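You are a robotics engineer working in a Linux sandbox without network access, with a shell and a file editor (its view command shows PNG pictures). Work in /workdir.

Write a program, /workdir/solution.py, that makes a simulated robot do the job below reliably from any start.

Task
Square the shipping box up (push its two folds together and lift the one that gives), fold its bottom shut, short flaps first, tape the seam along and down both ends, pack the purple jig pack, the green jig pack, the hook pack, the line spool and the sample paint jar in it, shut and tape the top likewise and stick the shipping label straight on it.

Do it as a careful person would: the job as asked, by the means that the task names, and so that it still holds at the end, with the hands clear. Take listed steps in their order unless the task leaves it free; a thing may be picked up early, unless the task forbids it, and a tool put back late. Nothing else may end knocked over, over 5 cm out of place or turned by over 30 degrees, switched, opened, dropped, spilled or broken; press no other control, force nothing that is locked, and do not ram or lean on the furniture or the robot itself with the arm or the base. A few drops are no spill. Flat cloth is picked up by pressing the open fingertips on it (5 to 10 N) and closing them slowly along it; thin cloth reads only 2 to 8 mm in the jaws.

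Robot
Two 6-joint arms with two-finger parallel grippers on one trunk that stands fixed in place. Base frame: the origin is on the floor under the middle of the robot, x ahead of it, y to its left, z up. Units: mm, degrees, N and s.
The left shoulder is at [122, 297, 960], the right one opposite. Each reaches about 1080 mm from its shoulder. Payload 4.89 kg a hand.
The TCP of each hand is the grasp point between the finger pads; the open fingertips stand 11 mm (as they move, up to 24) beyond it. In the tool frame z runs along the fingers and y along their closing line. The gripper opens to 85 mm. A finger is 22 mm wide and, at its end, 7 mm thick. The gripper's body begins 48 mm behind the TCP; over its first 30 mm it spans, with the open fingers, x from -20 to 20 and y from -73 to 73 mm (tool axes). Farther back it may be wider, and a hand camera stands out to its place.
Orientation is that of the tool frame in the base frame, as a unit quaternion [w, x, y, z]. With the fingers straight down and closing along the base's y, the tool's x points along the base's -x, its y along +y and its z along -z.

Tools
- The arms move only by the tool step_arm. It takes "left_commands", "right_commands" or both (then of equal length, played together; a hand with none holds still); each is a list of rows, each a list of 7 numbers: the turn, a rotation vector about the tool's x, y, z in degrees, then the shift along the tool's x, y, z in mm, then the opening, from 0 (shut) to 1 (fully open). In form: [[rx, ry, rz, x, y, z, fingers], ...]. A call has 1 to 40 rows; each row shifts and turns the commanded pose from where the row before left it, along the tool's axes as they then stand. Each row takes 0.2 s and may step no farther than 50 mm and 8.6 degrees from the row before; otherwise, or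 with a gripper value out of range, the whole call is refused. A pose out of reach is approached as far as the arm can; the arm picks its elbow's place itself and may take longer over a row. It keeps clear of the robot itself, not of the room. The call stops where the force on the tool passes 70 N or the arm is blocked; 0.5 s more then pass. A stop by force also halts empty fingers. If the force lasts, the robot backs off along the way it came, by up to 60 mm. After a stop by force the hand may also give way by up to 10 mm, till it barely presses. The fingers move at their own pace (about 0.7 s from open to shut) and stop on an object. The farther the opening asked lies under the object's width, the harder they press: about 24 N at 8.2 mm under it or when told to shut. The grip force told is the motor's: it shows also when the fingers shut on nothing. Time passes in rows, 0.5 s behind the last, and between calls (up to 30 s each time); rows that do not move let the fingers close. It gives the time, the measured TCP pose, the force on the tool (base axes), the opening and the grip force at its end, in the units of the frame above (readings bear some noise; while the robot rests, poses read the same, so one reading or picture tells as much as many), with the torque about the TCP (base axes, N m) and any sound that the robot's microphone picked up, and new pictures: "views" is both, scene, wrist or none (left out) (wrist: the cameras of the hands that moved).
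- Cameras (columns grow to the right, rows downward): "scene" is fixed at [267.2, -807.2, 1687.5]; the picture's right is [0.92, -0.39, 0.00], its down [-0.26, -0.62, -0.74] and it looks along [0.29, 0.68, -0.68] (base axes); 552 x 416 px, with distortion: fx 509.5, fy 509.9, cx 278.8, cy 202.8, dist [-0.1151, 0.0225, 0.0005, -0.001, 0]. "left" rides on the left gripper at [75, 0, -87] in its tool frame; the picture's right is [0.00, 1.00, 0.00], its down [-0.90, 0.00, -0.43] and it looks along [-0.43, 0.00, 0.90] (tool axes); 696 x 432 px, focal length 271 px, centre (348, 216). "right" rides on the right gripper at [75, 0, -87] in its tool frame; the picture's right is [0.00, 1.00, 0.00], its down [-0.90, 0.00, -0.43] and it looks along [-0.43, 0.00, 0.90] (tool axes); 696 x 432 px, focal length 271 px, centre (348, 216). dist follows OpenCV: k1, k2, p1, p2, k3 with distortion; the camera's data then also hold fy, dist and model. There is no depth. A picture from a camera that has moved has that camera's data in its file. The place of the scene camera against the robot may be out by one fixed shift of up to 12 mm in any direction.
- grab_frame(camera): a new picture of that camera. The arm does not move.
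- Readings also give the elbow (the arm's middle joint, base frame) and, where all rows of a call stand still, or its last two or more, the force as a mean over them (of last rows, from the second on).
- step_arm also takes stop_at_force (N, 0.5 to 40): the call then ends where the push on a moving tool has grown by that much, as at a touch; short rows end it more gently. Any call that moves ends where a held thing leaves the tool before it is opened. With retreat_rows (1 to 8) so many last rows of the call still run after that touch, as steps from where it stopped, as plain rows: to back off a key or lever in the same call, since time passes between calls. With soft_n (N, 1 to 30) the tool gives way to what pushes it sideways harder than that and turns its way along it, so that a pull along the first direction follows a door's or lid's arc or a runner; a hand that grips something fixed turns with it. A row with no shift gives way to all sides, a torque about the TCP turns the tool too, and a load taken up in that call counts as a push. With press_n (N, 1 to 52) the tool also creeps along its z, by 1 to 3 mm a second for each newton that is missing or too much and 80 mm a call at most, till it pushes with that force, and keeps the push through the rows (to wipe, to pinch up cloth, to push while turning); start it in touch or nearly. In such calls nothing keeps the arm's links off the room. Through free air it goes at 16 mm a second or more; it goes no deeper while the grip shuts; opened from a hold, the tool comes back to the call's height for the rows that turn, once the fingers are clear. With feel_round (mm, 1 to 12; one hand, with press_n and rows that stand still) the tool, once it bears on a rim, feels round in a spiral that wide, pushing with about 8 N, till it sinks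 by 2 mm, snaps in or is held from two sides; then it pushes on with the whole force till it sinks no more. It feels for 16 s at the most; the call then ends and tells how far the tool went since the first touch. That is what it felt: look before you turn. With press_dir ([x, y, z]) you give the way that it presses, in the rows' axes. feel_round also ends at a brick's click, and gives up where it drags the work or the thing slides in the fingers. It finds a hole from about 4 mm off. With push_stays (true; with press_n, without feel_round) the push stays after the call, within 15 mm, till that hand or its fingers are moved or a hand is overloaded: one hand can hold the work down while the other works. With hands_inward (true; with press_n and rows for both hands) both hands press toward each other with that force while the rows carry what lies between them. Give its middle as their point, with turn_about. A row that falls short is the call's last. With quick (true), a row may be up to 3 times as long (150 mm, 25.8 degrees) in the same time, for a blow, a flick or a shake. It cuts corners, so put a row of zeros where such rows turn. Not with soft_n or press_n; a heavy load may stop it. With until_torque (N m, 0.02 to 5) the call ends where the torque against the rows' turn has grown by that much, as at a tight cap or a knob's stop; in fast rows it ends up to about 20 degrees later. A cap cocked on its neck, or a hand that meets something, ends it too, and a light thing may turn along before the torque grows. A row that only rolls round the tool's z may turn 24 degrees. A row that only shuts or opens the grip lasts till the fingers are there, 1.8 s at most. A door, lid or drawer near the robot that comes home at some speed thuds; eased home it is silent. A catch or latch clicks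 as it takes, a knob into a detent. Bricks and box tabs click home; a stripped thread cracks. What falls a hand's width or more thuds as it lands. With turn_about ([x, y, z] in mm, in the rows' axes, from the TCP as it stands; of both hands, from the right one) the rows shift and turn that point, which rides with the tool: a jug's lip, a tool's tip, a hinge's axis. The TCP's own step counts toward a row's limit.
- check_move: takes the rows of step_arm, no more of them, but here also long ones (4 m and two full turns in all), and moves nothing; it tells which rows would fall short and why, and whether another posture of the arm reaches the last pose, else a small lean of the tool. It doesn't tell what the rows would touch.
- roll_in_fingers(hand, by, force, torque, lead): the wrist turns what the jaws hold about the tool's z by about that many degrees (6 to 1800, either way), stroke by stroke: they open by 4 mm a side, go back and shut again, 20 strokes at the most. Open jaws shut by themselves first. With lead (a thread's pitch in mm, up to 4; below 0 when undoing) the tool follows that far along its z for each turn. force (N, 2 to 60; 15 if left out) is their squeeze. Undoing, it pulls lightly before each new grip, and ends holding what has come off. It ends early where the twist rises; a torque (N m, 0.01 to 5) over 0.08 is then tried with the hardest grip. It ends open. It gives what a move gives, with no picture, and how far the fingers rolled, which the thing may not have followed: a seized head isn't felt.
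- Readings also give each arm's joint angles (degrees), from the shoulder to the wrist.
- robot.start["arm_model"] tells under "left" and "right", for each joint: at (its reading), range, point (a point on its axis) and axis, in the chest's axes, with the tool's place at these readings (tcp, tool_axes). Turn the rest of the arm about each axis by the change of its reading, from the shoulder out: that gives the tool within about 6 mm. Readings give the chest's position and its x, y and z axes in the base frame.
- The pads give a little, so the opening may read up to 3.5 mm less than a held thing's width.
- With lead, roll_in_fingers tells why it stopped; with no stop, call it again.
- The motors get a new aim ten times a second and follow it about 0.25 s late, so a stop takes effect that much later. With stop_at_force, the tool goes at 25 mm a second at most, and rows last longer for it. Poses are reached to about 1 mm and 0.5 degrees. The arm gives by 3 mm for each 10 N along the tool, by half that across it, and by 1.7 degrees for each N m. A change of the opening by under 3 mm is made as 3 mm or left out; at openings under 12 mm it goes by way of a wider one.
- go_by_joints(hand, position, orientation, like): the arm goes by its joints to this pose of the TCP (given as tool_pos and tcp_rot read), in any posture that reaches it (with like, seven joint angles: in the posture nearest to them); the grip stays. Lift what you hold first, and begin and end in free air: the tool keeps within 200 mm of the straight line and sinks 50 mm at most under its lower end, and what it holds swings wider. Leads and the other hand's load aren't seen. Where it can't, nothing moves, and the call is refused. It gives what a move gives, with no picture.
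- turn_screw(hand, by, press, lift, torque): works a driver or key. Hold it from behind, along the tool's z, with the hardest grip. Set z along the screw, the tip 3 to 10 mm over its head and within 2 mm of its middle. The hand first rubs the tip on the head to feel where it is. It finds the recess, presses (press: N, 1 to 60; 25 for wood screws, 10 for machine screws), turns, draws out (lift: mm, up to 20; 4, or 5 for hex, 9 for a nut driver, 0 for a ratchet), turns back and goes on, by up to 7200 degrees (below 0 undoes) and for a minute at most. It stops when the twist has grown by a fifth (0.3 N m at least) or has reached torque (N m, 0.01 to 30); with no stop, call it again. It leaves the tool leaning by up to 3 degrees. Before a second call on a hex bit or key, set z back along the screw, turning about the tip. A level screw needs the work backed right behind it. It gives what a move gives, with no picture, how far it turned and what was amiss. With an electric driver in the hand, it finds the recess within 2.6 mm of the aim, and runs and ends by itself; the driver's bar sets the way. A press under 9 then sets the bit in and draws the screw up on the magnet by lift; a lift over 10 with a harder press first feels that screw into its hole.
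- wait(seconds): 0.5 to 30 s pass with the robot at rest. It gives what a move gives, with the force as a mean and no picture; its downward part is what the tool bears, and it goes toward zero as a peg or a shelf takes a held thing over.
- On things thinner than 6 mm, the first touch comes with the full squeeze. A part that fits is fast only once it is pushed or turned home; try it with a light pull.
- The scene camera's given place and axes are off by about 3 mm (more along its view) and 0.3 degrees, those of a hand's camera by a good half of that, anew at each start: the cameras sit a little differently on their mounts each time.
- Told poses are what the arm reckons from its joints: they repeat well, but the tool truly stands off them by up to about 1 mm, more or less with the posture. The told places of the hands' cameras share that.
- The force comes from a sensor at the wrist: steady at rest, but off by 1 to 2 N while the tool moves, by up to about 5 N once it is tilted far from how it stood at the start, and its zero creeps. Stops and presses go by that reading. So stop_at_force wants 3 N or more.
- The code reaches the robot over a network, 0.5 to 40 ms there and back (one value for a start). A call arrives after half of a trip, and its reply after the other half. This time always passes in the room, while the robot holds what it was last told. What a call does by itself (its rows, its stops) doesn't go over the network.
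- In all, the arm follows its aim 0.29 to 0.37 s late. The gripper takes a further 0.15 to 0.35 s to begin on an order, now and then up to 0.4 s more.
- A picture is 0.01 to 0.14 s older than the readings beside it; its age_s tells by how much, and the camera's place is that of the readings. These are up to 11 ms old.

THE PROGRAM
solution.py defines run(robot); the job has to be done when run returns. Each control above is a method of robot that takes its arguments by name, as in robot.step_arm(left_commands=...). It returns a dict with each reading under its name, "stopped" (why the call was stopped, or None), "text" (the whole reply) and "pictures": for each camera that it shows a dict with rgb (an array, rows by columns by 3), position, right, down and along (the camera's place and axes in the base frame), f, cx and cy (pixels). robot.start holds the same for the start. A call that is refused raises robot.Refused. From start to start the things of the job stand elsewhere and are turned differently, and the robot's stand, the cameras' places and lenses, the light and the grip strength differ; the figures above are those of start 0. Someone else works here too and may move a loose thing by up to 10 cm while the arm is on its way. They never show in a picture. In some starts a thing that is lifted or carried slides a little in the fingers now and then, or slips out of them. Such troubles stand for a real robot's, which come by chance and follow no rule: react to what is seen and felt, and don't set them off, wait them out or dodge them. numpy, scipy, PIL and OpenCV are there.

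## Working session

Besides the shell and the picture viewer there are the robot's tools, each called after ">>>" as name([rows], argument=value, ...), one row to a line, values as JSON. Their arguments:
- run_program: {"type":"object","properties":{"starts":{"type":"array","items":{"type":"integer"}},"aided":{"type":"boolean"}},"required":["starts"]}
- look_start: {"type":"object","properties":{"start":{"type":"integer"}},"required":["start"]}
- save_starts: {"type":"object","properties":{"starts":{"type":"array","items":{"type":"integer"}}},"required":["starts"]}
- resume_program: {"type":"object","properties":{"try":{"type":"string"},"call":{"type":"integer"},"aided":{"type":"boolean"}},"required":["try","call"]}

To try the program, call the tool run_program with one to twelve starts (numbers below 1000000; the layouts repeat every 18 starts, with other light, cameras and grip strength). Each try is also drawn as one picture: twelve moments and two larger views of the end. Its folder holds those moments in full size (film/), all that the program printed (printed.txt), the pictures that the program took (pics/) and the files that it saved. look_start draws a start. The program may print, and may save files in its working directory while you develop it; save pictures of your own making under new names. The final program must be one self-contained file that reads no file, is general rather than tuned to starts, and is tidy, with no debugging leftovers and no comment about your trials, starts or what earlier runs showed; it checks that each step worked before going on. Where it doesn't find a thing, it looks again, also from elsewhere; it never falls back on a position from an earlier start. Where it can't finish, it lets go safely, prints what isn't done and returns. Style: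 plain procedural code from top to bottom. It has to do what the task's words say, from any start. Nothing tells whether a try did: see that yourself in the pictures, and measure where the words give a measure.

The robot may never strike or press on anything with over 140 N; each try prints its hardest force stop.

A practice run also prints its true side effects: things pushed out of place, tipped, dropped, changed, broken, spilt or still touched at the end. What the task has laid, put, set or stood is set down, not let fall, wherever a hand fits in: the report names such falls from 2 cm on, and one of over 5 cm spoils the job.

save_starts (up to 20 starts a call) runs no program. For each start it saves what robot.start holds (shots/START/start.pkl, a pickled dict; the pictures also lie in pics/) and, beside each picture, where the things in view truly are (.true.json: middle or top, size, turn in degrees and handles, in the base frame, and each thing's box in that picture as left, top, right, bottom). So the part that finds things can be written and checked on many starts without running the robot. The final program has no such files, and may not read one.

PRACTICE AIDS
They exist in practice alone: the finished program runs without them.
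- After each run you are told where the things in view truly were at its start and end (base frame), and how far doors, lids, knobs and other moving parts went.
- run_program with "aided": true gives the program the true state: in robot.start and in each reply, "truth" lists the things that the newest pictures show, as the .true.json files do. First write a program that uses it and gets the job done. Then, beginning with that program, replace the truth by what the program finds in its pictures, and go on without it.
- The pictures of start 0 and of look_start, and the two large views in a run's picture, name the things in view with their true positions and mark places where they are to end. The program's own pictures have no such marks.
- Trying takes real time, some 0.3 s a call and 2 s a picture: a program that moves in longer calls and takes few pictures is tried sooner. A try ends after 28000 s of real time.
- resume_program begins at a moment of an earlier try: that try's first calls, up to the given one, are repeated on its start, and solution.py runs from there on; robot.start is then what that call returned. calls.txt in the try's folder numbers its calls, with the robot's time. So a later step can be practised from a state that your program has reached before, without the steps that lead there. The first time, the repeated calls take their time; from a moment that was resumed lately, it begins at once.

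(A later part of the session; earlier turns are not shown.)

```bash
cd /workdir; grep "tape gun" runs/081_start721/log.txt | tr '\n' ' '; echo; cp dev/s[1-5].py dev/bak/; for k in 717 722; do echo "#### $k"; sed -n '/^== 2/,/^== 3/p' runs/078_start$k/log.txt | head -26 | cut -c1-140; done; for k in 716 717 718 719; do echo "#### $k"; sed -n '/^== 4/,/^== 5/p' runs/078_start$k/log.txt | grep -v '^area [1-9]' | sed -E 's/^(0\.[0-9]+ )+//' | cut -c1-130 | tr '\n' ';' ; echo; done
```

```text
[d tape gun 0.17 [ 926. -278.] -31] [d tape gun 0.52 [ 802. -226.] -33] [d tape gun 0.61 [ 894. -230.] 11] [d tape gun 0.61 [ 893. -230.] 11] [d tape gun 0.50 [ 894. -231.] 11] [d tape gun 0.51 [ 971. -162.] -11] 
#### 717
== 2 t=164.7 
[d tape gun 0.70 [ 944. -163.] 7]
[d tape gun 0.44 [ 947. -160.] 7]
seat 1.00
17.4@0.0 [box inside 0.54 [743. 122.] -12]
use [742. 122.] 
seat 0.79
seat 0.79
[d tape gun 0.44 [ 948. -168.] -4]
Trying again, as the tape gun slid in the fingers.
[d tape gun 0.70 [ 945. -171.] -4]
[d tape gun 0.45 [ 948. -168.] -4]
seat 1.00
5.1@0.0 13.1@6.0 16.6@8.7 18.9@10.1 [box inside 0.55 [743. 121.] -12]
use [743. 122.] 
seat 0.72
seat 0.72
[d tape gun 0.43 [ 949. -167.] -4]
Trying again, as the tape gun slid in the fingers.
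[d tape gun 0.69 [ 945. -171.] -4]
[d tape gun 0.45 [ 949. -168.] -4]
seat 1.00
19.3@0.0 [box inside 0.52 [744. 121.] -12]
use [743. 122.] 
seat 0.98
3.8@0.0 7.9@5.9 rips 0 [ 5. -1. -0.] 
#### 722
== 2 t=165.9 
[d tape gun 0.66 [ 960. -190.] -9]
[d tape gun 0.48 [ 957. -189.] -8]
seat 1.00
18.5@0.0 [box inside 0.50 [739. 120.] -11]
use [739. 122.] 
seat 0.78
seat 0.84
[d tape gun 0.51 [ 957. -190.] -8]
Trying again, as the tape gun slid in the fingers.
[d tape gun 0.66 [ 960. -190.] -8]
[d tape gun 0.47 [ 957. -190.] -8]
seat 0.18
Trying again, as the tape gun slid in the fingers.
[d tape gun 0.68 [ 957. -189.] -8]
[d tape gun 0.50 [ 955. -188.] -8]
seat 1.00
6.1@0.0 14.1@5.6 17.9@7.9 [box inside 0.49 [739. 120.] -11]
use [739. 121.] 
seat 0.91
5.6@0.0 8.5@3.4 rips -1 [ 5. -1. -1.] 
7.8@0.0 10.3@3.1 rips 0 [ 5. -1. -1.] 
8.2@0.0 rips 1 [ 1. -0.  8.] 
  !297.0 stopped in row 2 (left hand): the held thing left the tool
14.5@0.0 18.8@2.3 brace t=305 l[-4,-3,20]o46 r[2,3,8]o22 
9.9@0.0 rips 0 [1. 0. 9.] 
#### 716
== 4 t=334.2 ;[box inside 0.67 [746. 129.] -12];[ping label 0.86 [956. 490.] 12];[e jig pack 0.85 [837. 540.] -95];[e jig pack 0.79 [834. 539.] 85];slide [ 67. -20.  45.];0.6@0.0 2.3@1.5 4.4@2.4 0.79 0.39 0.50 [e jig pack 0.79 [810. 548.] -91];[e jig pack 0.81 [812. 544.] -91];slide [ 68. -16.  45.];1.5@0.0 2.8@1.2 5.1@1.9 0.79 0.39 0.52 [e jig pack 0.79 [785. 553.] -89];[e jig pack 0.81 [785. 553.] -89];first 35 purple jig pack (33, -18) level 35 [ 2. -1.  0.] gap 49.6;[n jig pack 0.82 [801. 430.] 18];[n jig pack 0.67 [800. 429.] 18];first 36 green jig pack (-33, -18) level 36 [1. 0. 1.] gap 49.6;[hook pack 0.75 [ 738. -152.] 35];[hook pack 0.77 [ 737. -150.] 35];first 59 hook pack (33, -18) level 59 [0. 1. 0.] gap 41.6;[line spool 0.81 [ 690. -280.] 156];[line spool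 0.76 [ 690. -280.] -120];first 70 line spool (-33, -18) level 70 [-1. -0.  1.] gap 53.2;[ paint jar 0.65 [697. 689.] 146];[ paint jar 0.63 [698. 687.] 145];first 63 sample paint jar (33, 52) level 63 [ 2. -0.  1.] gap 47.6;packed t=600 l[2,0,0]o85 r[-1,0,0]o85 ;== 5 t=600.5 ;
#### 717
== 4 t=436.1 ;[box inside 0.64 [743. 130.] -11];[ping label 0.84 [899. 459.] -10];[e jig pack 0.76 [815. 667.] -50];[e jig pack 0.71 [815. 665.] -50];first 37 purple jig pack (33, -18) level 36 [ 1. -1.  1.] gap 49.2;[n jig pack 0.75 [762. 521.] -28];[n jig pack 0.74 [763. 520.] 152];touch [ 0. -0.  5.] [ 7. 20. -0.];slide [ 0.  0. -0.];0.3@0.0 0.5@1.6 0.5@3.1 0.7@4.6 0.5@6.0 0.6@7.5 0.4@9.0 0.4@10.5 area 0;Trying again, as the left hand found nothing to press on.;[box inside 0.67 [743. 130.] -11];[n jig pack 0.72 [738. 591.] -25];[n jig pack 0.65 [739. 589.] -25];first 33 green jig pack (-33, -18) level 32 [ 1. -1.  1.] gap 49.5;[hook pack 0.73 [ 678. -124.] -167];[hook pack 0.72 [ 680. -125.] -167];first 59 hook pack (-33, -18) level 59 [ 1. -0.  2.] gap 41.7;[line spool 0.74 [ 718. -229.] 3];[line spool 0.70 [ 720. -229.] -109];first 58 line spool (33, -18) level 58 [ 1. -0.  2.] gap 53.7;[ paint jar 0.69 [676. 641.] 49];[ paint jar 0.64 [676. 639.] -153];  !667.9 stopped in row 7 (left hand): the held thing left the tool / THUD;area 0;Trying again, as the sample paint jar slipped out of the left hand.;[box inside 0.66 [743. 129.] -11];[ paint jar 0.67 [701. 658.] -40];[ paint jar 0.63 [701. 657.] -46];  !704.4 stopped in row 17 (left hand): the held thing left the tool / THUD;area 0;Trying again, as the sample paint jar slipped out of the left hand.;[box inside 0.66 [743. 129.] -11];[ paint jar 0.74 [747. 439.] -103];[ paint jar 0.69 [745. 439.] -102];first 68 sample paint jar (33, 52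) level 68 [ 1. -0.  0.] gap 47.1;packed t=767 l[1,0,0]o85 r[1,0,0]o85 ;== 5 t=766.8 ;
#### 718
== 4 t=341.1 ;[box inside 0.64 [742. 130.] -11];[ping label 0.85 [878. 486.] 19];[e jig pack 0.80 [721. 555.] -6];[e jig pack 0.78 [723. 554.] -6];first 36 purple jig pack (33, -18) level 36 [ 1. -0.  2.] gap 49.7;[n jig pack 0.81 [738. 451.] 152];[n jig pack 0.81 [739. 451.] 152];first 35 green jig pack (-33, -18) level 35 [1. 0. 2.] gap 49.1;[hook pack 0.84 [ 774. -111.] -16];[hook pack 0.77 [ 774. -111.] -16];first 60 hook pack (-33, -18) level 60 [ 0. -0.  2.] gap 41.6;[line spool 0.81 [ 726. -206.] 134];[line spool 0.84 [ 725. -206.] 137];first 60 line spool (33, -18) level 59 [-0. -0.  2.] gap 54.0;[ paint jar 0.66 [845. 608.] -115];[ paint jar 0.67 [848. 608.] -8];touch [-2. -2.  4.] [ 5. 16. -0.];slide [ 0.  0. -0.];0.9@0.0 0.7@1.4 0.6@2.8 0.8@4.3 0.7@5.7 1.0@7.1 0.8@8.4 1.0@9.8 area 0;Trying again, as the left hand found nothing to press on.;[box inside 0.61 [743. 129.] -11];[ paint jar 0.42 [873. 672.] -131];[ paint jar 0.55 [874. 672.] 175];first 62 sample paint jar (33, 52) level 62 [-0.  1.  1.] gap 47.2;packed t=604 l[0,0,1]o85 r[0,0,0]o85 ;== 5 t=603.9 ;
#### 719
== 4 t=324.4 ;[box inside 0.64 [741. 126.] -12];[ping label 0.85 [885. 486.] 11];[e jig pack 0.82 [730. 545.] 76];[e jig pack 0.82 [730. 547.] 77];first 37 purple jig pack (33, -18) level 37 [0. 1. 1.] gap 49.2;[n jig pack 0.79 [729. 434.] 177];[n jig pack 0.73 [729. 434.] 177];first 34 green jig pack (-33, -18) level 34 [-0.  1.  1.] gap 49.2;[hook pack 0.71 [ 728. -126.] 52];[hook pack 0.67 [ 728. -127.] 51];first 60 hook pack (-33, -18) level 60 [-0.  0.  2.] gap 41.6;[line spool 0.77 [ 819. -203.] -149];[line spool 0.67 [ 817. -203.] -99];area 0;Trying again, as the right hand missed the line spool.;[box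 inside 0.66 [742. 126.] -12];[line spool 0.77 [ 756. -235.] -139];[line spool 0.64 [ 756. -235.] 52];first 60 line spool (33, -18) level 60 [-0.  0.  2.] gap 53.2;[ paint jar 0.64 [808. 686.] -161];[ paint jar 0.64 [809. 686.] -143];first 62 sample paint jar (33, 52) level 62 [-0.  1.  1.] gap 48.0;packed t=568 l[0,1,0]o85 r[0,0,0]o85 ;== 5 t=567.9 ;
```

```bash
cd /workdir && dev/mk4.sh final && wc solution.py && grep -n "#D" solution.py | head; cat dev/mk4.sh
```

```text
1274 solution.py
 1274  7083 54330 solution.py
#!/bin/bash
# dev build: mk4.sh [extra files]; final build: mk4.sh final
cd /workdir
if [ "$1" = final ]; then cat dev/s[1-5].py | grep -v '#D$' > solution.py; else cat dev/s[1-5].py dev/dbg2.py "$@" > solution.py; fi
python -m py_compile solution.py && wc -l solution.py
```

```bash
cd /workdir && sed -n 1,420p solution.py
```

```text
"""Square up a flat shipping box, tape its bottom, pack it, tape its top and label it."""
from itertools import takewhile

import cv2
import numpy as np
from scipy.spatial.transform import Rotation

X, Y, Z = np.eye(3)
HANDS = ('left', 'right')
TABLE = 740
HALF_LENGTH, HALF_WIDTH = 122, 92  # from the box's middle to the middle of its walls
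SHUT_HEIGHT, HALF_SHUT_HEIGHT, TUBE_HEIGHT = 95, 184, 272  # with no, one and both sets of flaps standing
SHUT_TIP, HALF_OPEN_TIP, OPEN_TIP = 24, 21, 11  # how far the fingertips stand beyond the TCP

bot = {}  # the robot, its last reply, and what each hand was told and holds
known = {}  # where things were last seen


class Trouble(Exception):
    """A step did not work."""


# ---------------------------------------------------------------- geometry
# A pose is a pair: position, and a matrix whose columns are the frame's axes.

def vec(*values):
    return np.array(values, float)


def unit(v):
    return v / np.linalg.norm(v)


def sin(degrees):
    return np.sin(np.radians(degrees))


def cos(degrees):
    return np.cos(np.radians(degrees))


def rot(axis, degrees):
    return Rotation.from_rotvec(np.radians(degrees) * unit(axis)).as_matrix()


def frame(z, x):
    z = unit(z)
    x = unit(x - z * (x @ z))
    return np.column_stack([x, np.cross(z, x), z])


def turn_between(a, b):
    return np.degrees(Rotation.from_matrix(a.T @ b).as_rotvec())


def close_to(a, b, millimetres, degrees):
    return np.linalg.norm(a[0] - b[0]) < millimetres and np.linalg.norm(turn_between(a[1], b[1])) < degrees


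def blend(a, b, share):
    turn = Rotation.from_rotvec(share * np.radians(turn_between(a[1], b[1])))
    return a[0] + share * (b[0] - a[0]), a[1] @ turn.as_matrix()


def within(base, pose):
    """A pose given in the frame `base`, in the robot's frame."""
    return base[0] + base[1] @ pose[0], base[1] @ pose[1]


def relative(base, pose):
    """A pose given in the robot's frame, in the frame `base`."""
    return base[1].T @ (pose[0] - base[0]), base[1].T @ pose[1]


def shifted(pose, by):
    return pose[0] + by, pose[1]


def turned(pose, degrees):
    return pose[0], rot(Z, degrees) @ pose[1]


def at_height(pose, z):
    return vec(*pose[0][:2], z), pose[1]


def on_table(x, y, yaw=0):
    return vec(x, y, TABLE), rot(Z, yaw)


def touching(point, axes, spot):
    """The tool pose that puts `spot` (tool frame) on `point`."""
    return point - axes @ vec(*spot), axes


def steps(first, last, count):
    return np.linspace(first, last, count + 1)[1:]


DOWN = frame(-Z, -X)
PARK = {'left': (vec(600, 500, 1080), DOWN), 'right': (vec(600, -220, 1080), DOWN)}
WORKPLACE = on_table(747, 127, -10)  # both arms reach all of the box here


# ---------------------------------------------------------------- moving the arms

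def tool(hand):
    w, x, y, z = bot['reply'][hand + '_tcp_rot']
    return vec(*bot['reply'][hand + '_tool_pos']), Rotation.from_quat([x, y, z, w]).as_matrix()


def force(hand):
    return vec(*bot['reply'][hand + '_contact_force'])


def torque(hand):
    return vec(*bot['reply'][hand + '_torque'])


def squeeze(thing):
    """The force with which the two hands press together, along the y of a thing's frame."""
    return (force('left') - force('right')) @ thing[1][:, 1] / 2


def gap(hand):
    return bot['reply'][hand + '_opening']


def aim(hand):
    return bot['aim'][hand]


def connect(robot):
    bot.update(robot=robot, reply=robot.start, heard='', holding={})
    bot['aim'] = {hand: tool(hand) for hand in HANDS}
    bot['opening'] = {hand: min(1.0, gap(hand) / 85) for hand in HANDS}
    bot['gains'] = {hand: white_balance(robot.start['pictures'][hand]) for hand in HANDS}


def heard(sound):
    """How often a sound was heard since the last such question."""
    count, bot['heard'] = bot['heard'].count(sound), ''
    return count


def rows_along(start, poses, opening):
    rows = []
    for pose in poses:
        rows.append([*turn_between(start[1], pose[1]).tolist(),
                     *(start[1].T @ (pose[0] - start[0])).tolist(), float(opening)])
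        start = pose
    return rows


def subdivide(routes, step, turn):
    """Cut the hands' routes into rows, so that they reach their waypoints together."""
    legs = max(len(route) for route in routes.values())
    paths = {hand: [aim(hand)] for hand in routes}
    for leg in range(legs):
        ends = {hand: (paths[hand][-1], route[min(leg, len(route) - 1)]) for hand, route in routes.items()}
        count = max(max(np.linalg.norm(b[0] - a[0]) / step, np.linalg.norm(turn_between(a[1], b[1])) / turn)
                    for a, b in ends.values())
        for hand, (a, b) in ends.items():
            paths[hand] += [blend(a, b, share) for share in steps(0, 1, max(1, int(np.ceil(count))))]
    return {hand: path[1:] for hand, path in paths.items()}


def check_loads():
    for hand, (what, least) in list(bot['holding'].items()):
        if gap(hand) < least:
            del bot['holding'][hand]
            raise Trouble(f'the {what} slipped out of the {hand} hand')


def move(left=None, right=None, step=40, turn=7, **options):
    """Move one hand or both through a pose or a list of poses. True if a touch ended it."""
    routes = {hand: route if isinstance(route, list) else [route]
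              for hand, route in zip(HANDS, (left, right)) if route is not None}
    paths = subdivide(routes, step, turn)
    while paths:
        wanted = dict(bot['aim'])
        commands = {hand + '_commands': rows_along(aim(hand), path[:40], bot['opening'][hand])
                    for hand, path in paths.items()}
        reply = bot['reply'] = bot['robot'].step_arm(**commands, **options)
        bot['heard'] += ''.join(line for line in reply['text'].split('\n') if line.startswith('heard'))
        why = reply['stopped'] or ('a pose is out of reach' if 'out of reach' in reply['text'] else '')
        if why:
            bot['aim'] = {hand: tool(hand) for hand in HANDS}
        else:
            bot['aim'].update({hand: path[:40][-1] for hand, path in paths.items()})
        check_loads()
        if not why:
            paths = {hand: path[40:] for hand, path in paths.items() if path[40:]}
        elif 'as much as was asked' in why:
            return True
        elif 'left the tool' in why:  # also told when fingers come off what they leaned on, so their gap decides
            row = int(why.split('row ')[1].split()[0])
            rest = {hand: paths[hand][row - 1:] if hand in paths else [wanted[hand]] for hand in HANDS}
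            paths = subdivide(rest, step, turn)
        else:
            raise Trouble(why.split('): ', 1)[-1].split(';')[0])
    return False


def go(hand, route, **options):
    return move(**{hand: route}, **options)


def nudge(hand, by, **options):
    return go(hand, shifted(aim(hand), by), **options)


def wrist(hand, point, z):
    """For a tool at `point` along `z`: the axis of the last joint but one, and the arm's reserve of reach."""
    side = 1 if hand == 'right' else -1
    middle = point - 242 * z - vec(60, -420 * side, 960)
    heading = np.degrees(np.arctan2(middle[1], middle[0]) - np.arcsin(side * 134 / np.hypot(*middle[:2])))
    axis = unit(np.cross(z, vec(-sin(heading), cos(heading), 0)))
    return axis, 828 - np.linalg.norm(middle - 100 * axis)


def wrist_roll(hand, pose):
    """The angle of the arm's last joint at a pose; the joint ends at 175 degrees either way."""
    x, y, z = pose[1].T
    axis, _ = wrist(hand, pose[0], z)
    return np.degrees(np.arctan2(y @ axis, -x @ axis))


def travel(step=40, **routes):
    """Move through free air, rolling each wrist the way round that its joint allows."""
    dense = {}
    for hand, route in routes.items():
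        route = [aim(hand)] + (route if isinstance(route, list) else [route])
        dense[hand] = []
        for a, b in zip(route, route[1:]):
            rolls = wrist_roll(hand, a), wrist_roll(hand, b)
            count = max(np.linalg.norm(b[0] - a[0]) / step, abs(rolls[1] - rolls[0]) / 6,
                        np.linalg.norm(turn_between(a[1], b[1])) / 6)
            for share in steps(0, 1, max(1, int(np.ceil(count)))):
                point, z = a[0] + share * (b[0] - a[0]), unit((1 - share) * a[1][:, 2] + share * b[1][:, 2])
                axis, roll = wrist(hand, point, z)[0], rolls[0] + share * (rolls[1] - rolls[0])
                dense[hand].append((point, frame(z, -cos(roll) * axis - sin(roll) * np.cross(z, axis))))
    move(**dense, step=45, turn=8.5)


def raised(hand, z):
    """The hand's pose, straight up at the height `z` if it is lower."""
    return at_height(aim(hand), max(z, aim(hand)[0][2]))


def park(*hands):
    travel(**{hand: [raised(hand, 980), PARK[hand]] for hand in hands})


def press(hand, way, newtons, free, stiffness):
    """Push along `way` till the force has grown from `free` by `newtons`. Gives how far the hand was moved."""
    total, shift = 0, 0
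    for _ in range(8):
        missing = newtons + (force(hand) - free) @ way
        if -0.3 * newtons < missing < 0.15 * newtons:
            return total
        if total > 21:
            break
        if missing * shift < 0:
            stiffness *= 1.7
        shift = np.clip(missing / stiffness, -6, 6)
        nudge(hand, shift * way, step=4)
        total += shift
    if newtons + (force(hand) - free) @ way > 0.4 * newtons:
        raise Trouble(f'the {hand} hand found nothing to press on')
    return total


def fingers(**openings):
    """Set the openings that the next move takes along."""
    for hand, opening in openings.items():
        bot['opening'][hand] = min(1, opening)
        bot['holding'].pop(hand, None)


def grip(**openings):
    """Open or shut the fingers where the hands stand."""
    fingers(**openings)
    move(**{hand: aim(hand) for hand in openings})


def pinch(hand, what, width=4, opening=0):
    """Close the fingers to an opening in mm, and check by their gap that they hold the thing."""
    grip(**{hand: opening / 85})
    least = opening + 0.35 * (width - opening)
    if not least < gap(hand) < width + 6:
        raise Trouble(f'the {hand} hand missed the {what}')
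    bot['holding'][hand] = what, least


def back_off(*hands):
    """Let go, and draw the hands back along their fingers, or else up and toward the robot."""
    grip(**{hand: (gap(hand) + 15) / 85 for hand in hands})
    for hand in hands:
        try:
            nudge(hand, -np.clip(1080 - aim(hand)[0][2], 0, 70) * aim(hand)[1][:, 2], step=20)
        except Trouble:
            nudge(hand, vec(-40, 0, 40), step=20)


def persist(step, hands, tries=3):
    """Do a step; where it fails, draw these hands back and do it again."""
    for _ in range(tries - 1):
        try:
            return step()
        except Trouble as trouble:
            print(f'Trying again, as {trouble}.')
            back_off(*hands)
    return step()


# ---------------------------------------------------------------- seeing
# A shape is a list of convex parts, each its corners (in the thing's frame) and the colours it shows.

COLOURS = {  # least and most hue, least saturation
    'red': (-20, 13, 0.5), 'card': (24, 41, 0.28), 'tape': (22, 38, 0.56), 'yellow': (41, 66, 0.45),
    'green': (70, 105, 0.36), 'blue': (206, 238, 0.31), 'purple': (245, 300, 0.28),
}
FINGER_GREY = vec(1.06, 1, 0.93)  # red, green and blue of the fingers under the light that these hues are for
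VIEWPOINTS = {'left': [(720, 480, 1060), (720, 340, 1060), (760, 640, 1040), (640, 520, 1060)],
              'right': [(740, -190, 1060), (760, -340, 1040), (720, -90, 1060), (620, -230, 1060)]}


def block(length, width, height, at=(0, 0, 0)):
    return vec(*at) + [(x * length / 2, y * width / 2, z * height) for x in (-1, 1) for y in (-1, 1) for z in (0, 1)]


def drum(diameter, height, at=(0, 0, 0)):
    return vec(*at) + [(diameter / 2 * cos(a), diameter / 2 * sin(a), z) for a in range(0, 360, 20) for z in (0, height)]


def white_balance(picture):
    """The gains that take off a camera's colour cast, by the dark fingers at the foot of its picture."""
    rgb = np.float32(picture['rgb'])
    pixels = cv2.blur(rgb[-len(rgb) // 5:], (5, 5)).reshape(-1, 3)
    brightness = pixels.sum(axis=1)
    low, high = np.percentile(brightness, (10, 40))
    grey = pixels[(low <= brightness) & (brightness <= high)].mean(axis=0)
    return (FINGER_GREY * grey[1] / grey) ** 0.8


def look(hand):
    """A new picture of a hand's camera, with a mask for each colour."""
    reply = bot['robot'].grab_frame(camera=hand)
    view = dict(reply['pictures'][hand])
    smooth = cv2.GaussianBlur(np.float32(view['rgb'] * bot['gains'][hand] / 255), (0, 0), 0.7)
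    hue, saturation, value = cv2.split(cv2.cvtColor(smooth, cv2.COLOR_RGB2HSV))
    for name, (low, high, least) in COLOURS.items():
        view[name] = ((hue - low) % 360 < high - low) & (saturation > least) & (value > 0.13)
    view['white'] = (saturation < 0.45) & (value > 0.58) & ~view['card']
    view['saturation'] = saturation * (value > 0.13)
    view['axes'] = np.column_stack([view['right'], view['down'], view['along']])
    return view


def project(view, points):
    seen = (points - view['position']) @ view['axes']
    return np.float32(view['f'] * seen[..., :2] / np.maximum(seen[..., 2:], 10) + (view['cx'] - 0.5, view['cy'] - 0.5))


def sample(view, layer, points):
    return cv2.remap(np.float32(view[layer]), np.array(project(view, points), ndmin=3), None, cv2.INTER_LINEAR)


def blobs(view, colour, z):
    """Where the largest patches of a colour lie over the table, if they are at the height `z`."""
    mask = cv2.morphologyEx(np.uint8(view[colour]), cv2.MORPH_CLOSE, np.ones((7, 7)))
    _, _, stats, middles = cv2.connectedComponentsWithStats(mask)
    points = []
    for area, (u, v) in sorted(zip(stats[1:, cv2.CC_STAT_AREA], middles[1:].tolist()), reverse=True):
        ray = view['axes'] @ vec(u - view['cx'], v - view['cy'], view['f'])
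        point = view['position'] + ray * (z - view['position'][2]) / min(ray[2], -1)
        if area > 40 and 520 < point[0] < 1200 and abs(point[1]) < 950:
            points.append(point)
    return points[:4]


def outline(view, corners):
    """Spots along the silhouette of a convex body, and the way out of it in the picture at each."""
    hull = cv2.convexHull(project(view, corners), returnPoints=False).ravel()
    loop = corners[[*hull, hull[0]]]
    way = np.r_[0, np.cumsum(np.linalg.norm(np.diff(loop, axis=0), axis=1))]
    at = (np.arange(64) + 0.5) * way[-1] / 64
    spots = np.column_stack([np.interp(at, way, column) for column in loop.T])
    sides = np.diff(project(view, loop), axis=0)[np.searchsorted(way, at) - 1]
    return spots, sides[:, ::-1] * np.float32([1, -1]) / (np.linalg.norm(sides, axis=1, keepdims=True) + 1e-6)


def match(view, shape, guess, span, swing, step=6):
    """Shift and turn a shape on the level till its outline lies on its colours' edges. Gives a score up to 1 and the pose."""
    point, axes = guess
    size = max(np.linalg.norm(corners[:, :2], axis=1).max() for corners, _ in shape)
    masks = [np.float32(np.any([view[colour] for colour in colours], axis=0)) for _, colours in shape]
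    while True:
        blur = max(0.9, 0.5 * step * view['f'] / np.linalg.norm(point - view['position']))
        soft = [cv2.GaussianBlur(mask, (0, 0), blur) for mask in masks]
        grid = step * np.arange(-(span // step), span // step + 1)
        shifts = np.array([(x, y, 0) for x in grid for y in grid])
        turn = np.degrees(step / size)
        trials = []
        for yaw in turn * np.arange(-(swing // turn), swing // turn + 1):
            scores = 0
            for (corners, _), mask in zip(shape, soft):
                spots, outward = outline(view, point + corners @ (rot(Z, yaw) @ axes).T)
                pixels = project(view, spots + shifts[:, None])
                inner, outer = (cv2.remap(mask, np.float32(pixels + side * 1.7 * blur * outward), None, cv2.INTER_LINEAR,
                                          borderMode=cv2.BORDER_REPLICATE) for side in (-1, 1))
                scores += (inner - outer).mean(axis=1) / len(shape)
            trials.append((scores.max(), yaw, scores.argmax()))
        score, yaw, best = max(trials)
        point, axes = point + shifts[best], rot(Z, yaw) @ axes
        if step < 1:
            return score, (point, axes)
        span, swing, step = 1.7 * step, min(swing, 1.7 * turn), step / 3
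```

```bash
cd /workdir && sed -n 420,850p solution.py
```

```text
def find(hand, what, spot):
    """Look over the hand's side of the table, from one place after another, till `spot` gives something."""
    for point in VIEWPOINTS[hand]:
        fingers(**{hand: 1})
        travel(**{hand: [raised(hand, 980), (vec(*point), DOWN)]})
        found = spot(look(hand))
        if found:
            return found
    raise Trouble(f'the {what} is not to be seen')


def box_shape(height, skew=0):
    corners = np.vstack([block(246, 176, height - 5), block(236, 186, height - 2)])
    return [(corners + np.outer(corners[:, 1], sin(skew) * X), ('card',))]


def spot_box(view, height, span, least=0.4):
    """The frame on the table under the standing box, which may be a little out of square."""
    _, rough = match(view, box_shape(height), known['box'], span, span / 4, 9)
    score, box = max((match(view, box_shape(height + more, skew), rough, 9, 4, 2.7)
                      for more in (-4, -2, 0, 2, 4) for skew in (-2.3, 0, 2.3)), key=lambda found: found[0])
    return box if score > least else None


def find_box(height):
    """Look at the standing box with the left hand. Gives the frame in the middle of its top, and the picture."""
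    for offset in ((-70, 120), (-90, 20), (-160, 70)):
        fingers(left=1)
        travel(left=[raised('left', TABLE + height + 60), (known['box'][0] + (*offset, height + 150), DOWN)])
        view = look('left')
        box = spot_box(view, height, 110)
        if box:
            known['box'] = box
            return shifted(box, height * Z), view
    raise Trouble('the box is not to be seen')


# ---------------------------------------------------------------- squaring the box
# `fold` is the frame on the table at the middle of the left fold: x away from the robot, y to the left.

FLAT_BOX = [(block(272, 418, 0, (0, 0, 11)), ('card',))]
LYING = on_table(765, 282)  # the left fold of the opened tube
STANDING = on_table(760, 172, -90)  # the middle of the tube that was stood up


def left_tip(fold, y, z=0.5, lean=0):
    return within(fold, touching(vec(10, y, z + 12 * max(0, sin(lean))), rot(X, -lean) @ DOWN, (0, -7, SHUT_TIP)))


def right_tip(fold, y, z=1.5, lean=0):
    return within(fold, touching(vec(27, y, z), rot(X, lean) @ DOWN, (0, 7, SHUT_TIP)))


def under_wall(fold, angle, radius=155, lower=0, lean=55):
    """The right fingertips under the right wall, which stands at `angle`."""
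    return right_tip(fold, -240 - radius * cos(angle) - 2 * sin(angle), 3 + radius * sin(angle) - lower, lean)


def short_flap(hand, angle, back=0):
    """The grip from the front on a short bottom flap of the lying tube, whose short walls stand at `angle`."""
    up = vec(0, -cos(angle), sin(angle))
    foot, tilt = (6, 30) if hand == 'left' else (6 - 2 * HALF_LENGTH, 0)
    z = cos(tilt) * X - sin(tilt) * up
    return within(LYING, (vec(-107, foot - 2, 3) + 90 * up - back * z, frame(z, -up)))


def spot_flat_box(view):
    score, flat = match(view, FLAT_BOX, on_table(800, 180), 160, 25, 12)
    return flat if score > 0.3 else None


def fingertips_at_folds():
    """Set a fingertip on the table at each fold of the flat box. Gives the frame of the left fold."""
    def both(out, z, **options):  # the left hand leans inward, to keep off what stands beside the box
        return move(left=left_tip(fold, out, z, -24), right=right_tip(fold, -422 - out, 1.2 * z), **options)

    flat = find('left', 'flat box', spot_flat_box)
    fold = shifted(flat, flat[1] @ (210 * Y))
    fingers(left=0, right=0)
    travel(left=left_tip(fold, -8, 130, -24), right=right_tip(fold, -414, 95))
    if not close_to(flat, match(look('left'), FLAT_BOX, flat, 120, 25, 12)[1], 20, 6):
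        raise Trouble('the flat box has been moved')
    both(-8, 16, step=15)
    both(12, 16, step=6)  # going outward just over the card moves aside a pack that lies close to a fold
    if both(10, 3, step=5, stop_at_force=8):
        raise Trouble('a fingertip came down on something')
    both(10, 1)
    fold = shifted(fold, fold[1] @ (np.clip(LYING[0][1] + 40 - fold[0][1], -32, 0) * Y))
    both(1, 1, step=4)  # this slides the box aside, which makes room for the left hand to stand upright
    move(left=left_tip(fold, 7), right=right_tip(fold, -424), turn=4)
    return fold


def take_short_flap(hand):
    fingers(**{hand: 0.45})
    before = short_flap(hand, 40, 70)
    travel(**{hand: [shifted(before, 70 * Z), before]})
    go(hand, short_flap(hand, 40), step=15)
    pinch(hand, 'short flap')


def open_tube():
    """Squeeze the two folds, lift the right one, and end with the right hand on the right flap."""
    fold = fingertips_at_folds()
    move(left=left_tip(fold, -13), right=right_tip(fold, -410), step=2)
    if squeeze(fold) < 15:
        raise Trouble('the folds were not firmly between the hands')
    go('right', right_tip(fold, -410, 19.5), step=3)
    move(left=left_tip(fold, 0), right=right_tip(fold, -418, 35), step=3)
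    shares = steps(0, 1, 16)
    move(left=[left_tip(blend(fold, LYING, s), 0, lean=8 * s) for s in shares],
         right=[under_wall(blend(fold, LYING, s), 14 + 36 * s, 180 - 20 * s, 12 - 12 * s, 48 * s) for s in shares])
    for angles in (steps(50, 83, 11), steps(83, 40, 9)):
        move(left=[left_tip(LYING, 0, lean=0.85 * a - 34.5) for a in angles], right=[under_wall(LYING, a) for a in angles])
    go('left', [left_tip(LYING, 15, 30), left_tip(LYING, 20, 170)])
    take_short_flap('left')
    go('right', [under_wall(LYING, 36, 250), shifted(under_wall(LYING, 36, 250), vec(-210, -30, 20))])
    take_short_flap('right')
    grip(left=0.4)
    go('left', [short_flap('left', 40, 60), short_flap('left', 90, 70)])


def stand_tube_up():
    """Bend the tube past square by its right flap, take the left one too, and stand it bottom up."""
    go('right', [short_flap('right', a) for a in steps(40, 133, 19)])
    bot['robot'].wait(seconds=15)
    go('right', [short_flap('right', a) for a in steps(133, 90, 9)])
    fingers(left=0.45)
    go('left', short_flap('left', 90), step=15)
    pinch('left', 'short flap')
    middle = shifted(LYING, vec(0, -118, 93))
    held = {hand: relative(middle, aim(hand)) for hand in HANDS}
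    poses = [at_height(blend(middle, (STANDING[0], rot(Y, 90)), s),
                       TABLE + 136 * sin(90 * s) + 93 * cos(90 * s) + min(12, 60 * s)) for s in steps(0, 1, 18)]
    move(**{hand: [within(pose, held[hand]) for pose in poses] for hand in HANDS})
    move(**{hand: shifted(aim(hand), -10 * Z) for hand in HANDS}, step=4)
    grip(left=0.4, right=0.4)
    move(**{hand: shifted(aim(hand), vec(-35, 0, 75)) for hand in HANDS}, step=20)
    known['box'] = STANDING


def square_box():
    park('right')
    persist(open_tube, HANDS)
    stand_tube_up()


# ---------------------------------------------------------------- shutting four flaps
# `top` is the frame in the middle of the face to be shut: x along the seam, y across it.

def on_flap(outward, angle, radius, along=0, clear=2):
    """A point over the outer face of the flap on the side `outward`, folded by `angle`."""
    hinge = outward * HALF_LENGTH - 6 * Z if outward[0] else outward * HALF_WIDTH - 2 * Z
    up, out = cos(angle) * Z - sin(angle) * outward, cos(angle) * outward + sin(angle) * Z
    return hinge + radius * up + clear * out + along * (Y if outward[0] else X)


def on_far_flap(top, angle, clear=2):
    axes = rot(Y, -15 * max(0, 1 - angle / 60)) @ rot(Z, 90) @ DOWN
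    return within(top, touching(on_flap(X, angle, 74, 30, clear), axes, (0, -42.5 - 3 * sin(angle), OPEN_TIP)))


def crease_short_flaps(top):
    """Fold the short flaps of the empty box well past flat. They stay nearly shut, and keep it square."""
    def fingertip(outward, angle, radius=62, clear=2):
        axes = rot(np.cross(Z, outward), 20 * max(0, 1 - angle / 130)) @ rot(Z, 90) @ DOWN
        return within(top, touching(on_flap(outward, angle, radius, 0, clear), axes, (0, 7 * outward[0], SHUT_TIP)))

    def both(angles, **where):
        move(left=[fingertip(-X, a, **where) for a in angles], right=[fingertip(X, a, **where) for a in angles], step=25)

    fingers(left=0, right=0)
    both([0], radius=125, clear=22)
    both([0], clear=17)
    both([0, *steps(0, 130, 18)])
    bot['robot'].wait(seconds=8)
    both(steps(130, 60, 8))
    move(left=shifted(aim('left'), vec(0, 60, 100)), right=shifted(aim('right'), vec(0, -250, 100)))


def bring_to_workplace(height):
    """Draw the open box over the table by a long flap, unless it is in place. Gives the frame where its flaps fold."""
    flap = vec(0, HALF_WIDTH, height - 16), DOWN
    for _ in range(3):
        find_box(height)
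        if close_to(known['box'], WORKPLACE, 12, 4):
            return shifted(known['box'], (height - 88) * Z)
        fingers(left=0.5)
        travel(left=within(known['box'], shifted(flap, 65 * Z)))
        go('left', within(known['box'], flap), step=20)
        pinch('left', 'long flap')
        go('left', [within(blend(known['box'], WORKPLACE, s), shifted(flap, Z)) for s in steps(0, 1, 15)])
        grip(left=0.3)
        known['box'] = WORKPLACE
    raise Trouble('the box does not stay at the workplace')


def hold_short_flaps(top):
    """Press both creased short flaps flat, with a finger of the left hand on each."""
    fingers(left=1)
    travel(left=[shifted(on_far_flap(top, 93), 130 * Z), shifted(on_far_flap(top, 93), 35 * Z)])
    go('left', on_far_flap(top, 93), step=10)


def fold_short_flaps(top):
    """Fold both short flaps at once; the left hand's open fingers end up holding both."""
    def near(angle, clear=2):
        point = on_flap(-X, angle, 62 - 10 * sin(angle) ** 4, -25, clear + 11 * abs(sin(angle - 45)))
        return within(top, touching(point, rot(Y, -45) @ DOWN, (0, 0, SHUT_TIP)))

    fingers(left=1, right=0)
    travel(left=shifted(on_far_flap(top, 0, 18), 55 * Z), right=shifted(near(0, 60), top[1] @ vec(0, -200, 60)))
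    move(left=on_far_flap(top, 0, 18), right=[near(0, 40), near(0, 18)])
    angles = [0, *steps(0, 92, 18)]
    move(left=[on_far_flap(top, min(a, 25 + a / 2)) for a in angles], right=[near(a) for a in angles], step=10)
    go('left', [on_far_flap(top, a) for a in steps(71, 93, 5)])
    go('right', [shifted(aim('right'), top[1] @ vec(-125, across, 40)) for across in (-30, -170)])


def fold_long_flaps(top):
    """Fold both long flaps; the left hand ends up holding them flat, a finger on each."""
    def right_flap(angle, along=-118):
        return within(top, (on_flap(-Y, angle, 74, along, 0), rot(X, -angle) @ frame(vec(1, 0, -0.08), -Z)))

    def left_flap(angle, clear=2):
        spot = 11 * sin(angle), 22.5 + 3 * sin(angle), HALF_OPEN_TIP
        return within(top, touching(on_flap(Y, angle, 66, -50, clear), rot(Y, -10) @ DOWN, spot))

    fingers(right=0.6)
    over = shifted(right_flap(0), 60 * Z)
    travel(right=[shifted(over, top[1] @ vec(15, -120, 0)), over])
    go('right', right_flap(0), step=15)
    pinch('right', 'long flap')
    go('right', [right_flap(a) for a in steps(0, 75, 15)])
    nudge('left', 115 * Z)
    free = force('left')
    fingers(left=0.53)
    go('left', [shifted(left_flap(0, 20), 50 * Z), left_flap(0, 20)])
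    go('left', [left_flap(a) for a in (0, *steps(0, 73, 15))], step=10)
    grip(right=0.1)
    go('right', right_flap(75, -160), step=15)
    go('left', [left_flap(a) for a in steps(73, 90, 4)] + [left_flap(90, -3)])
    press('left', -Z, 20, free, 2.7)
    if tool('left')[0][2] > left_flap(90, 8)[0][2]:
        raise Trouble('the long flaps do not lie flat')
    nudge('right', top[1] @ vec(0, -200, 70))
    known['box'] = shifted(known['box'], top[1] @ (-6.5 * Y))  # the held flap draws the box after it


def shut_bottom():
    crease_short_flaps(shifted(STANDING, HALF_SHUT_HEIGHT * Z))
    top = persist(lambda: bring_to_workplace(TUBE_HEIGHT), ['left'])
    hold_short_flaps(top)
    fold_long_flaps(top)


def shut_top():
    top = persist(lambda: bring_to_workplace(HALF_SHUT_HEIGHT), ['left'])
    fold_short_flaps(top)
    fold_long_flaps(top)


# ---------------------------------------------------------------- taping
# The frame of the lying gun is on the table under the roll's axle: x toward the nose, z up.

GUN = [(block(120, 22, 30, (-132, -25, 14)), ('red',)), (drum(74, 0, (0, 0, 54)), ('red',)),
       (drum(108, 48, (0, 0, 5)), ('red', 'tape'))]
HANDLE, ROLLER = vec(-132, -25, 29), vec(103.5, -60.5, 29)
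GUN_ON_EDGE = [((corners - HANDLE) @ (rot(Y, -7) @ rot(X, 90)).T + 18 * Z, colours) for corners, colours in GUN[::2]]
GUN_GRIP = vec(-94, -25, 26), frame(vec(1, 0, -1), X)
GUN_AT_HAND = on_table(940, -220)  # that grip is easy here


def spot_gun(view, shape=GUN, least=0.28):
    matches = [match(view, shape, on_table(*point[:2]), 48, 180, 8) for point in blobs(view, 'red', TABLE + 50)]
    score, gun = max(matches, key=lambda found: found[0], default=(0, None))
    return gun if score > least else None


def spot_gun_anyhow(view):
    """The gun's frame, and whether it stands on its edge, as it may after a fall."""
    gun = spot_gun(view, GUN, 0.38)
    if gun:
        return gun, False
    handle = spot_gun(view, GUN_ON_EDGE, 0.45)
    return handle and (shifted(handle, -handle[1] @ (HANDLE * (X + Y))), True)


def gun_grip(gun):
    """The grip on the lying gun's handle, turned a little where the wrist would be at its end."""
    grips = [turned(within(gun, GUN_GRIP), skew) for skew in (0, -3, 3, -6, 6, -9, -12)]
    return next((pose for pose in grips if abs(wrist_roll('right', pose)) < 172), grips[0])


def hub_mask():
    """Where the red hub of the gripped gun shows, in the upper part of the hand's picture."""
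    red = look('right')['red']
    return red[:len(red) * 2 // 5]


def gun_has_slid():
    kept = (hub_mask() & known['hub']).sum()
    return kept < 0.8 * known['hub'].sum()


def can_reach(pose, above=60):
    """Whether the right hand can come down to a pose from so far above it, clear of the box."""
    return (wrist('right', pose[0] + above * Z, pose[1][:, 2])[1] > 0 and abs(wrist_roll('right', pose)) < 172
            and room([*hand_spots(pose), pose[0] - 200 * pose[1][:, 2]]) > 10)


def grip_gun(pose):
    fingers(right=0.6)
    travel(right=shifted(pose, 45 * Z))
    if go('right', pose, step=5, stop_at_force=10):
        raise Trouble('a finger came down on the tape gun')
    pinch('right', 'tape gun', 31)


def draw_gun_near(gun, on_edge):
    """Draw the gun over the table by its handle, with the grip that gets it farthest, and tip it off its edge."""
    unturned = GUN_AT_HAND[0], gun[1]
    way = [gun] + [blend(a, b, s) for a, b in ((gun, unturned), (unturned, GUN_AT_HAND)) for s in steps(0, 1, 20)]
    routes = []
    for lean in (0, -15, 15, -28, 28):
        for axes in [DOWN] if on_edge else [rot(Z, yaw) @ DOWN @ rot(Y, 30) for yaw in (0, 180)]:
            held = touching(HANDLE + 28 * X, rot(X, lean) @ axes, (0, 0, 5 + 0.4 * abs(lean)))
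            routes.append((list(takewhile(can_reach, (within(pose, held) for pose in way))), abs(lean)))
    route, lean = max(routes, key=lambda option: (len(option[0]) > 3, len(option[0]) - option[1] / 2))
    if not route:
        raise Trouble('the tape gun lies out of reach')
    grip_gun(route[0])
    go('right', [shifted(pose, 0.5 * lean * Z) for pose in route], step=10)
    away = 60 * Z
    if on_edge and len(route) == len(way):
        go('right', at_height((aim('right')[0], rot(X, -45) @ DOWN), TABLE + 46), turn=4)
        away = -40 * aim('right')[1][:, 2]
    grip(right=0.65)
    go('right', [shifted(aim('right'), by) for by in (away, away + (-100, -40, 70))], step=20)


def find_gun():
    """Find the gun; where a fall has left it out of reach or on its edge, put that right first."""
    for _ in range(5):
        gun, on_edge = find('right', 'tape gun', spot_gun_anyhow)
        if not on_edge and can_reach(gun_grip(gun), 224):
            return gun
        draw_gun_near(gun, on_edge)
    raise Trouble('the tape gun could not be brought within reach')


def take_gun():
    gun = find_gun()
    fingers(right=0.6)
    for _ in range(4):
        over = shifted(gun_grip(gun), 100 * Z)
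        travel(right=[at_height(over, 990), over] if not close_to(aim('right'), over, 130, 30) else over)
        before, gun = gun, spot_gun(look('right'))
        if gun is None:
            break
        if close_to(before, gun, 12, 4):
            grip_gun(gun_grip(gun))
            known.setdefault('gun', gun)
            known['hub'] = hub_mask()
            nudge('right', 60 * Z, step=15)
            if gun_has_slid():
                go('right', gun_grip(gun), step=4)
                raise Trouble('the tape gun slid in the fingers')
            return
    raise Trouble('the tape gun was lost from sight')


def put_gun_back():
    """Lay the gun where it lay, picking it up again if it has slipped."""
    if 'right' not in bot['holding']:
        if close_to(find_gun(), known['gun'], 25, 15):
            return
        take_gun()
    pose = gun_grip(known['gun'])
    travel(right=[shifted(pose, vec(-60, -30, 230)), shifted(pose, 130 * Z)], step=30)
    if not gun_has_slid():
        travel(right=shifted(pose, 25 * Z), step=25)
    go('right', shifted(pose, -2 * Z), step=4, stop_at_force=12)
    grip(right=0.6)
    nudge('right', 100 * Z)
    gun = spot_gun(look('right'))
    if gun is None or not close_to(gun, known['gun'], 35, 20):
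        raise Trouble('the tape gun does not lie in its place')


def roll_tape(top):
    """Roll one strip up the far end, along the seam and down the near end, and cut it."""
    def roller(x, z, pitch, y=0):
        axes = rot(X, 90) @ rot(Z, -pitch)
        return within(top, within((vec(x, y, z) - axes @ ROLLER, axes), GUN_GRIP))

    def lay(stretch, way, stiffness, rips, depth=0):
        """Roll along a stretch, again and harder till the tape is heard to run. Gives how deep the roller was set."""
        for newtons in (8, 10, 12):
            go('right', shifted(stretch[0], depth * way), step=5)
            depth += press('right', way, newtons, free, stiffness)
            go('right', [shifted(pose, depth * way) for pose in stretch[1:]], step=6)
            rips -= heard('rip')
            if rips <= 0:
                return depth
            go('right', [shifted(pose, -12 * way) for pose in stretch[::-1]], step=10)
        raise Trouble('the tape did not take')

    end, tail, along = 124, 62, top[1][:, 0]
    beside = roller(110, 60, 60, -220)
    unwound = [at_height(aim('right'), 1000)] if wrist_roll('right', aim('right')) > 0 else []
    travel(right=[*unwound, beside, roller(end + 24, 40, 70), roller(end + 24, -tail, 78)], step=25)
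    if gun_has_slid():
        raise Trouble('the tape gun slid in the fingers')
    free = force('right')
    heard('rip')
    far = end + 5 - lay([roller(end + 5, -tail, 78), roller(end + 5, -12, 78)], -along, 0.7, 2)
    go('right', [roller(far + 5, 0, 78), roller(far + 3, 12, 78), roller(far - 8, 8, 78)], step=5)
    depth = lay([roller(far - 22, 6, 78), roller(70, 6, 78)], -Z, 2.0, 1)
    brace_box(top)
    lay([roller(70, 6, 78), roller(0, 5, 62), roller(3 - end, 3, 48)], -Z, 2.0, 6, depth)
    go('right', [roller(-end - 14, 5, 44), roller(-end - 26, 0, 38), roller(-end - 22, -12, 32)], step=4)
    near = -end - 6 + lay([roller(-end - 6, -12, 30), roller(-end - 6, 4 - tail, 30)], along, 1.0, 2)
    go('right', [roller(near - 2, 4 - tail, 45), roller(near - 8, 4 - tail, 58)], turn=3)
    go('right', roller(-end - 45, 4 - tail, 55), step=10)
    go('right', [roller(-end - 45, 40, 50), roller(-60, 80, 45, -220)], step=25)
    if not heard('snap'):
        raise Trouble('the tape was not cut')
```

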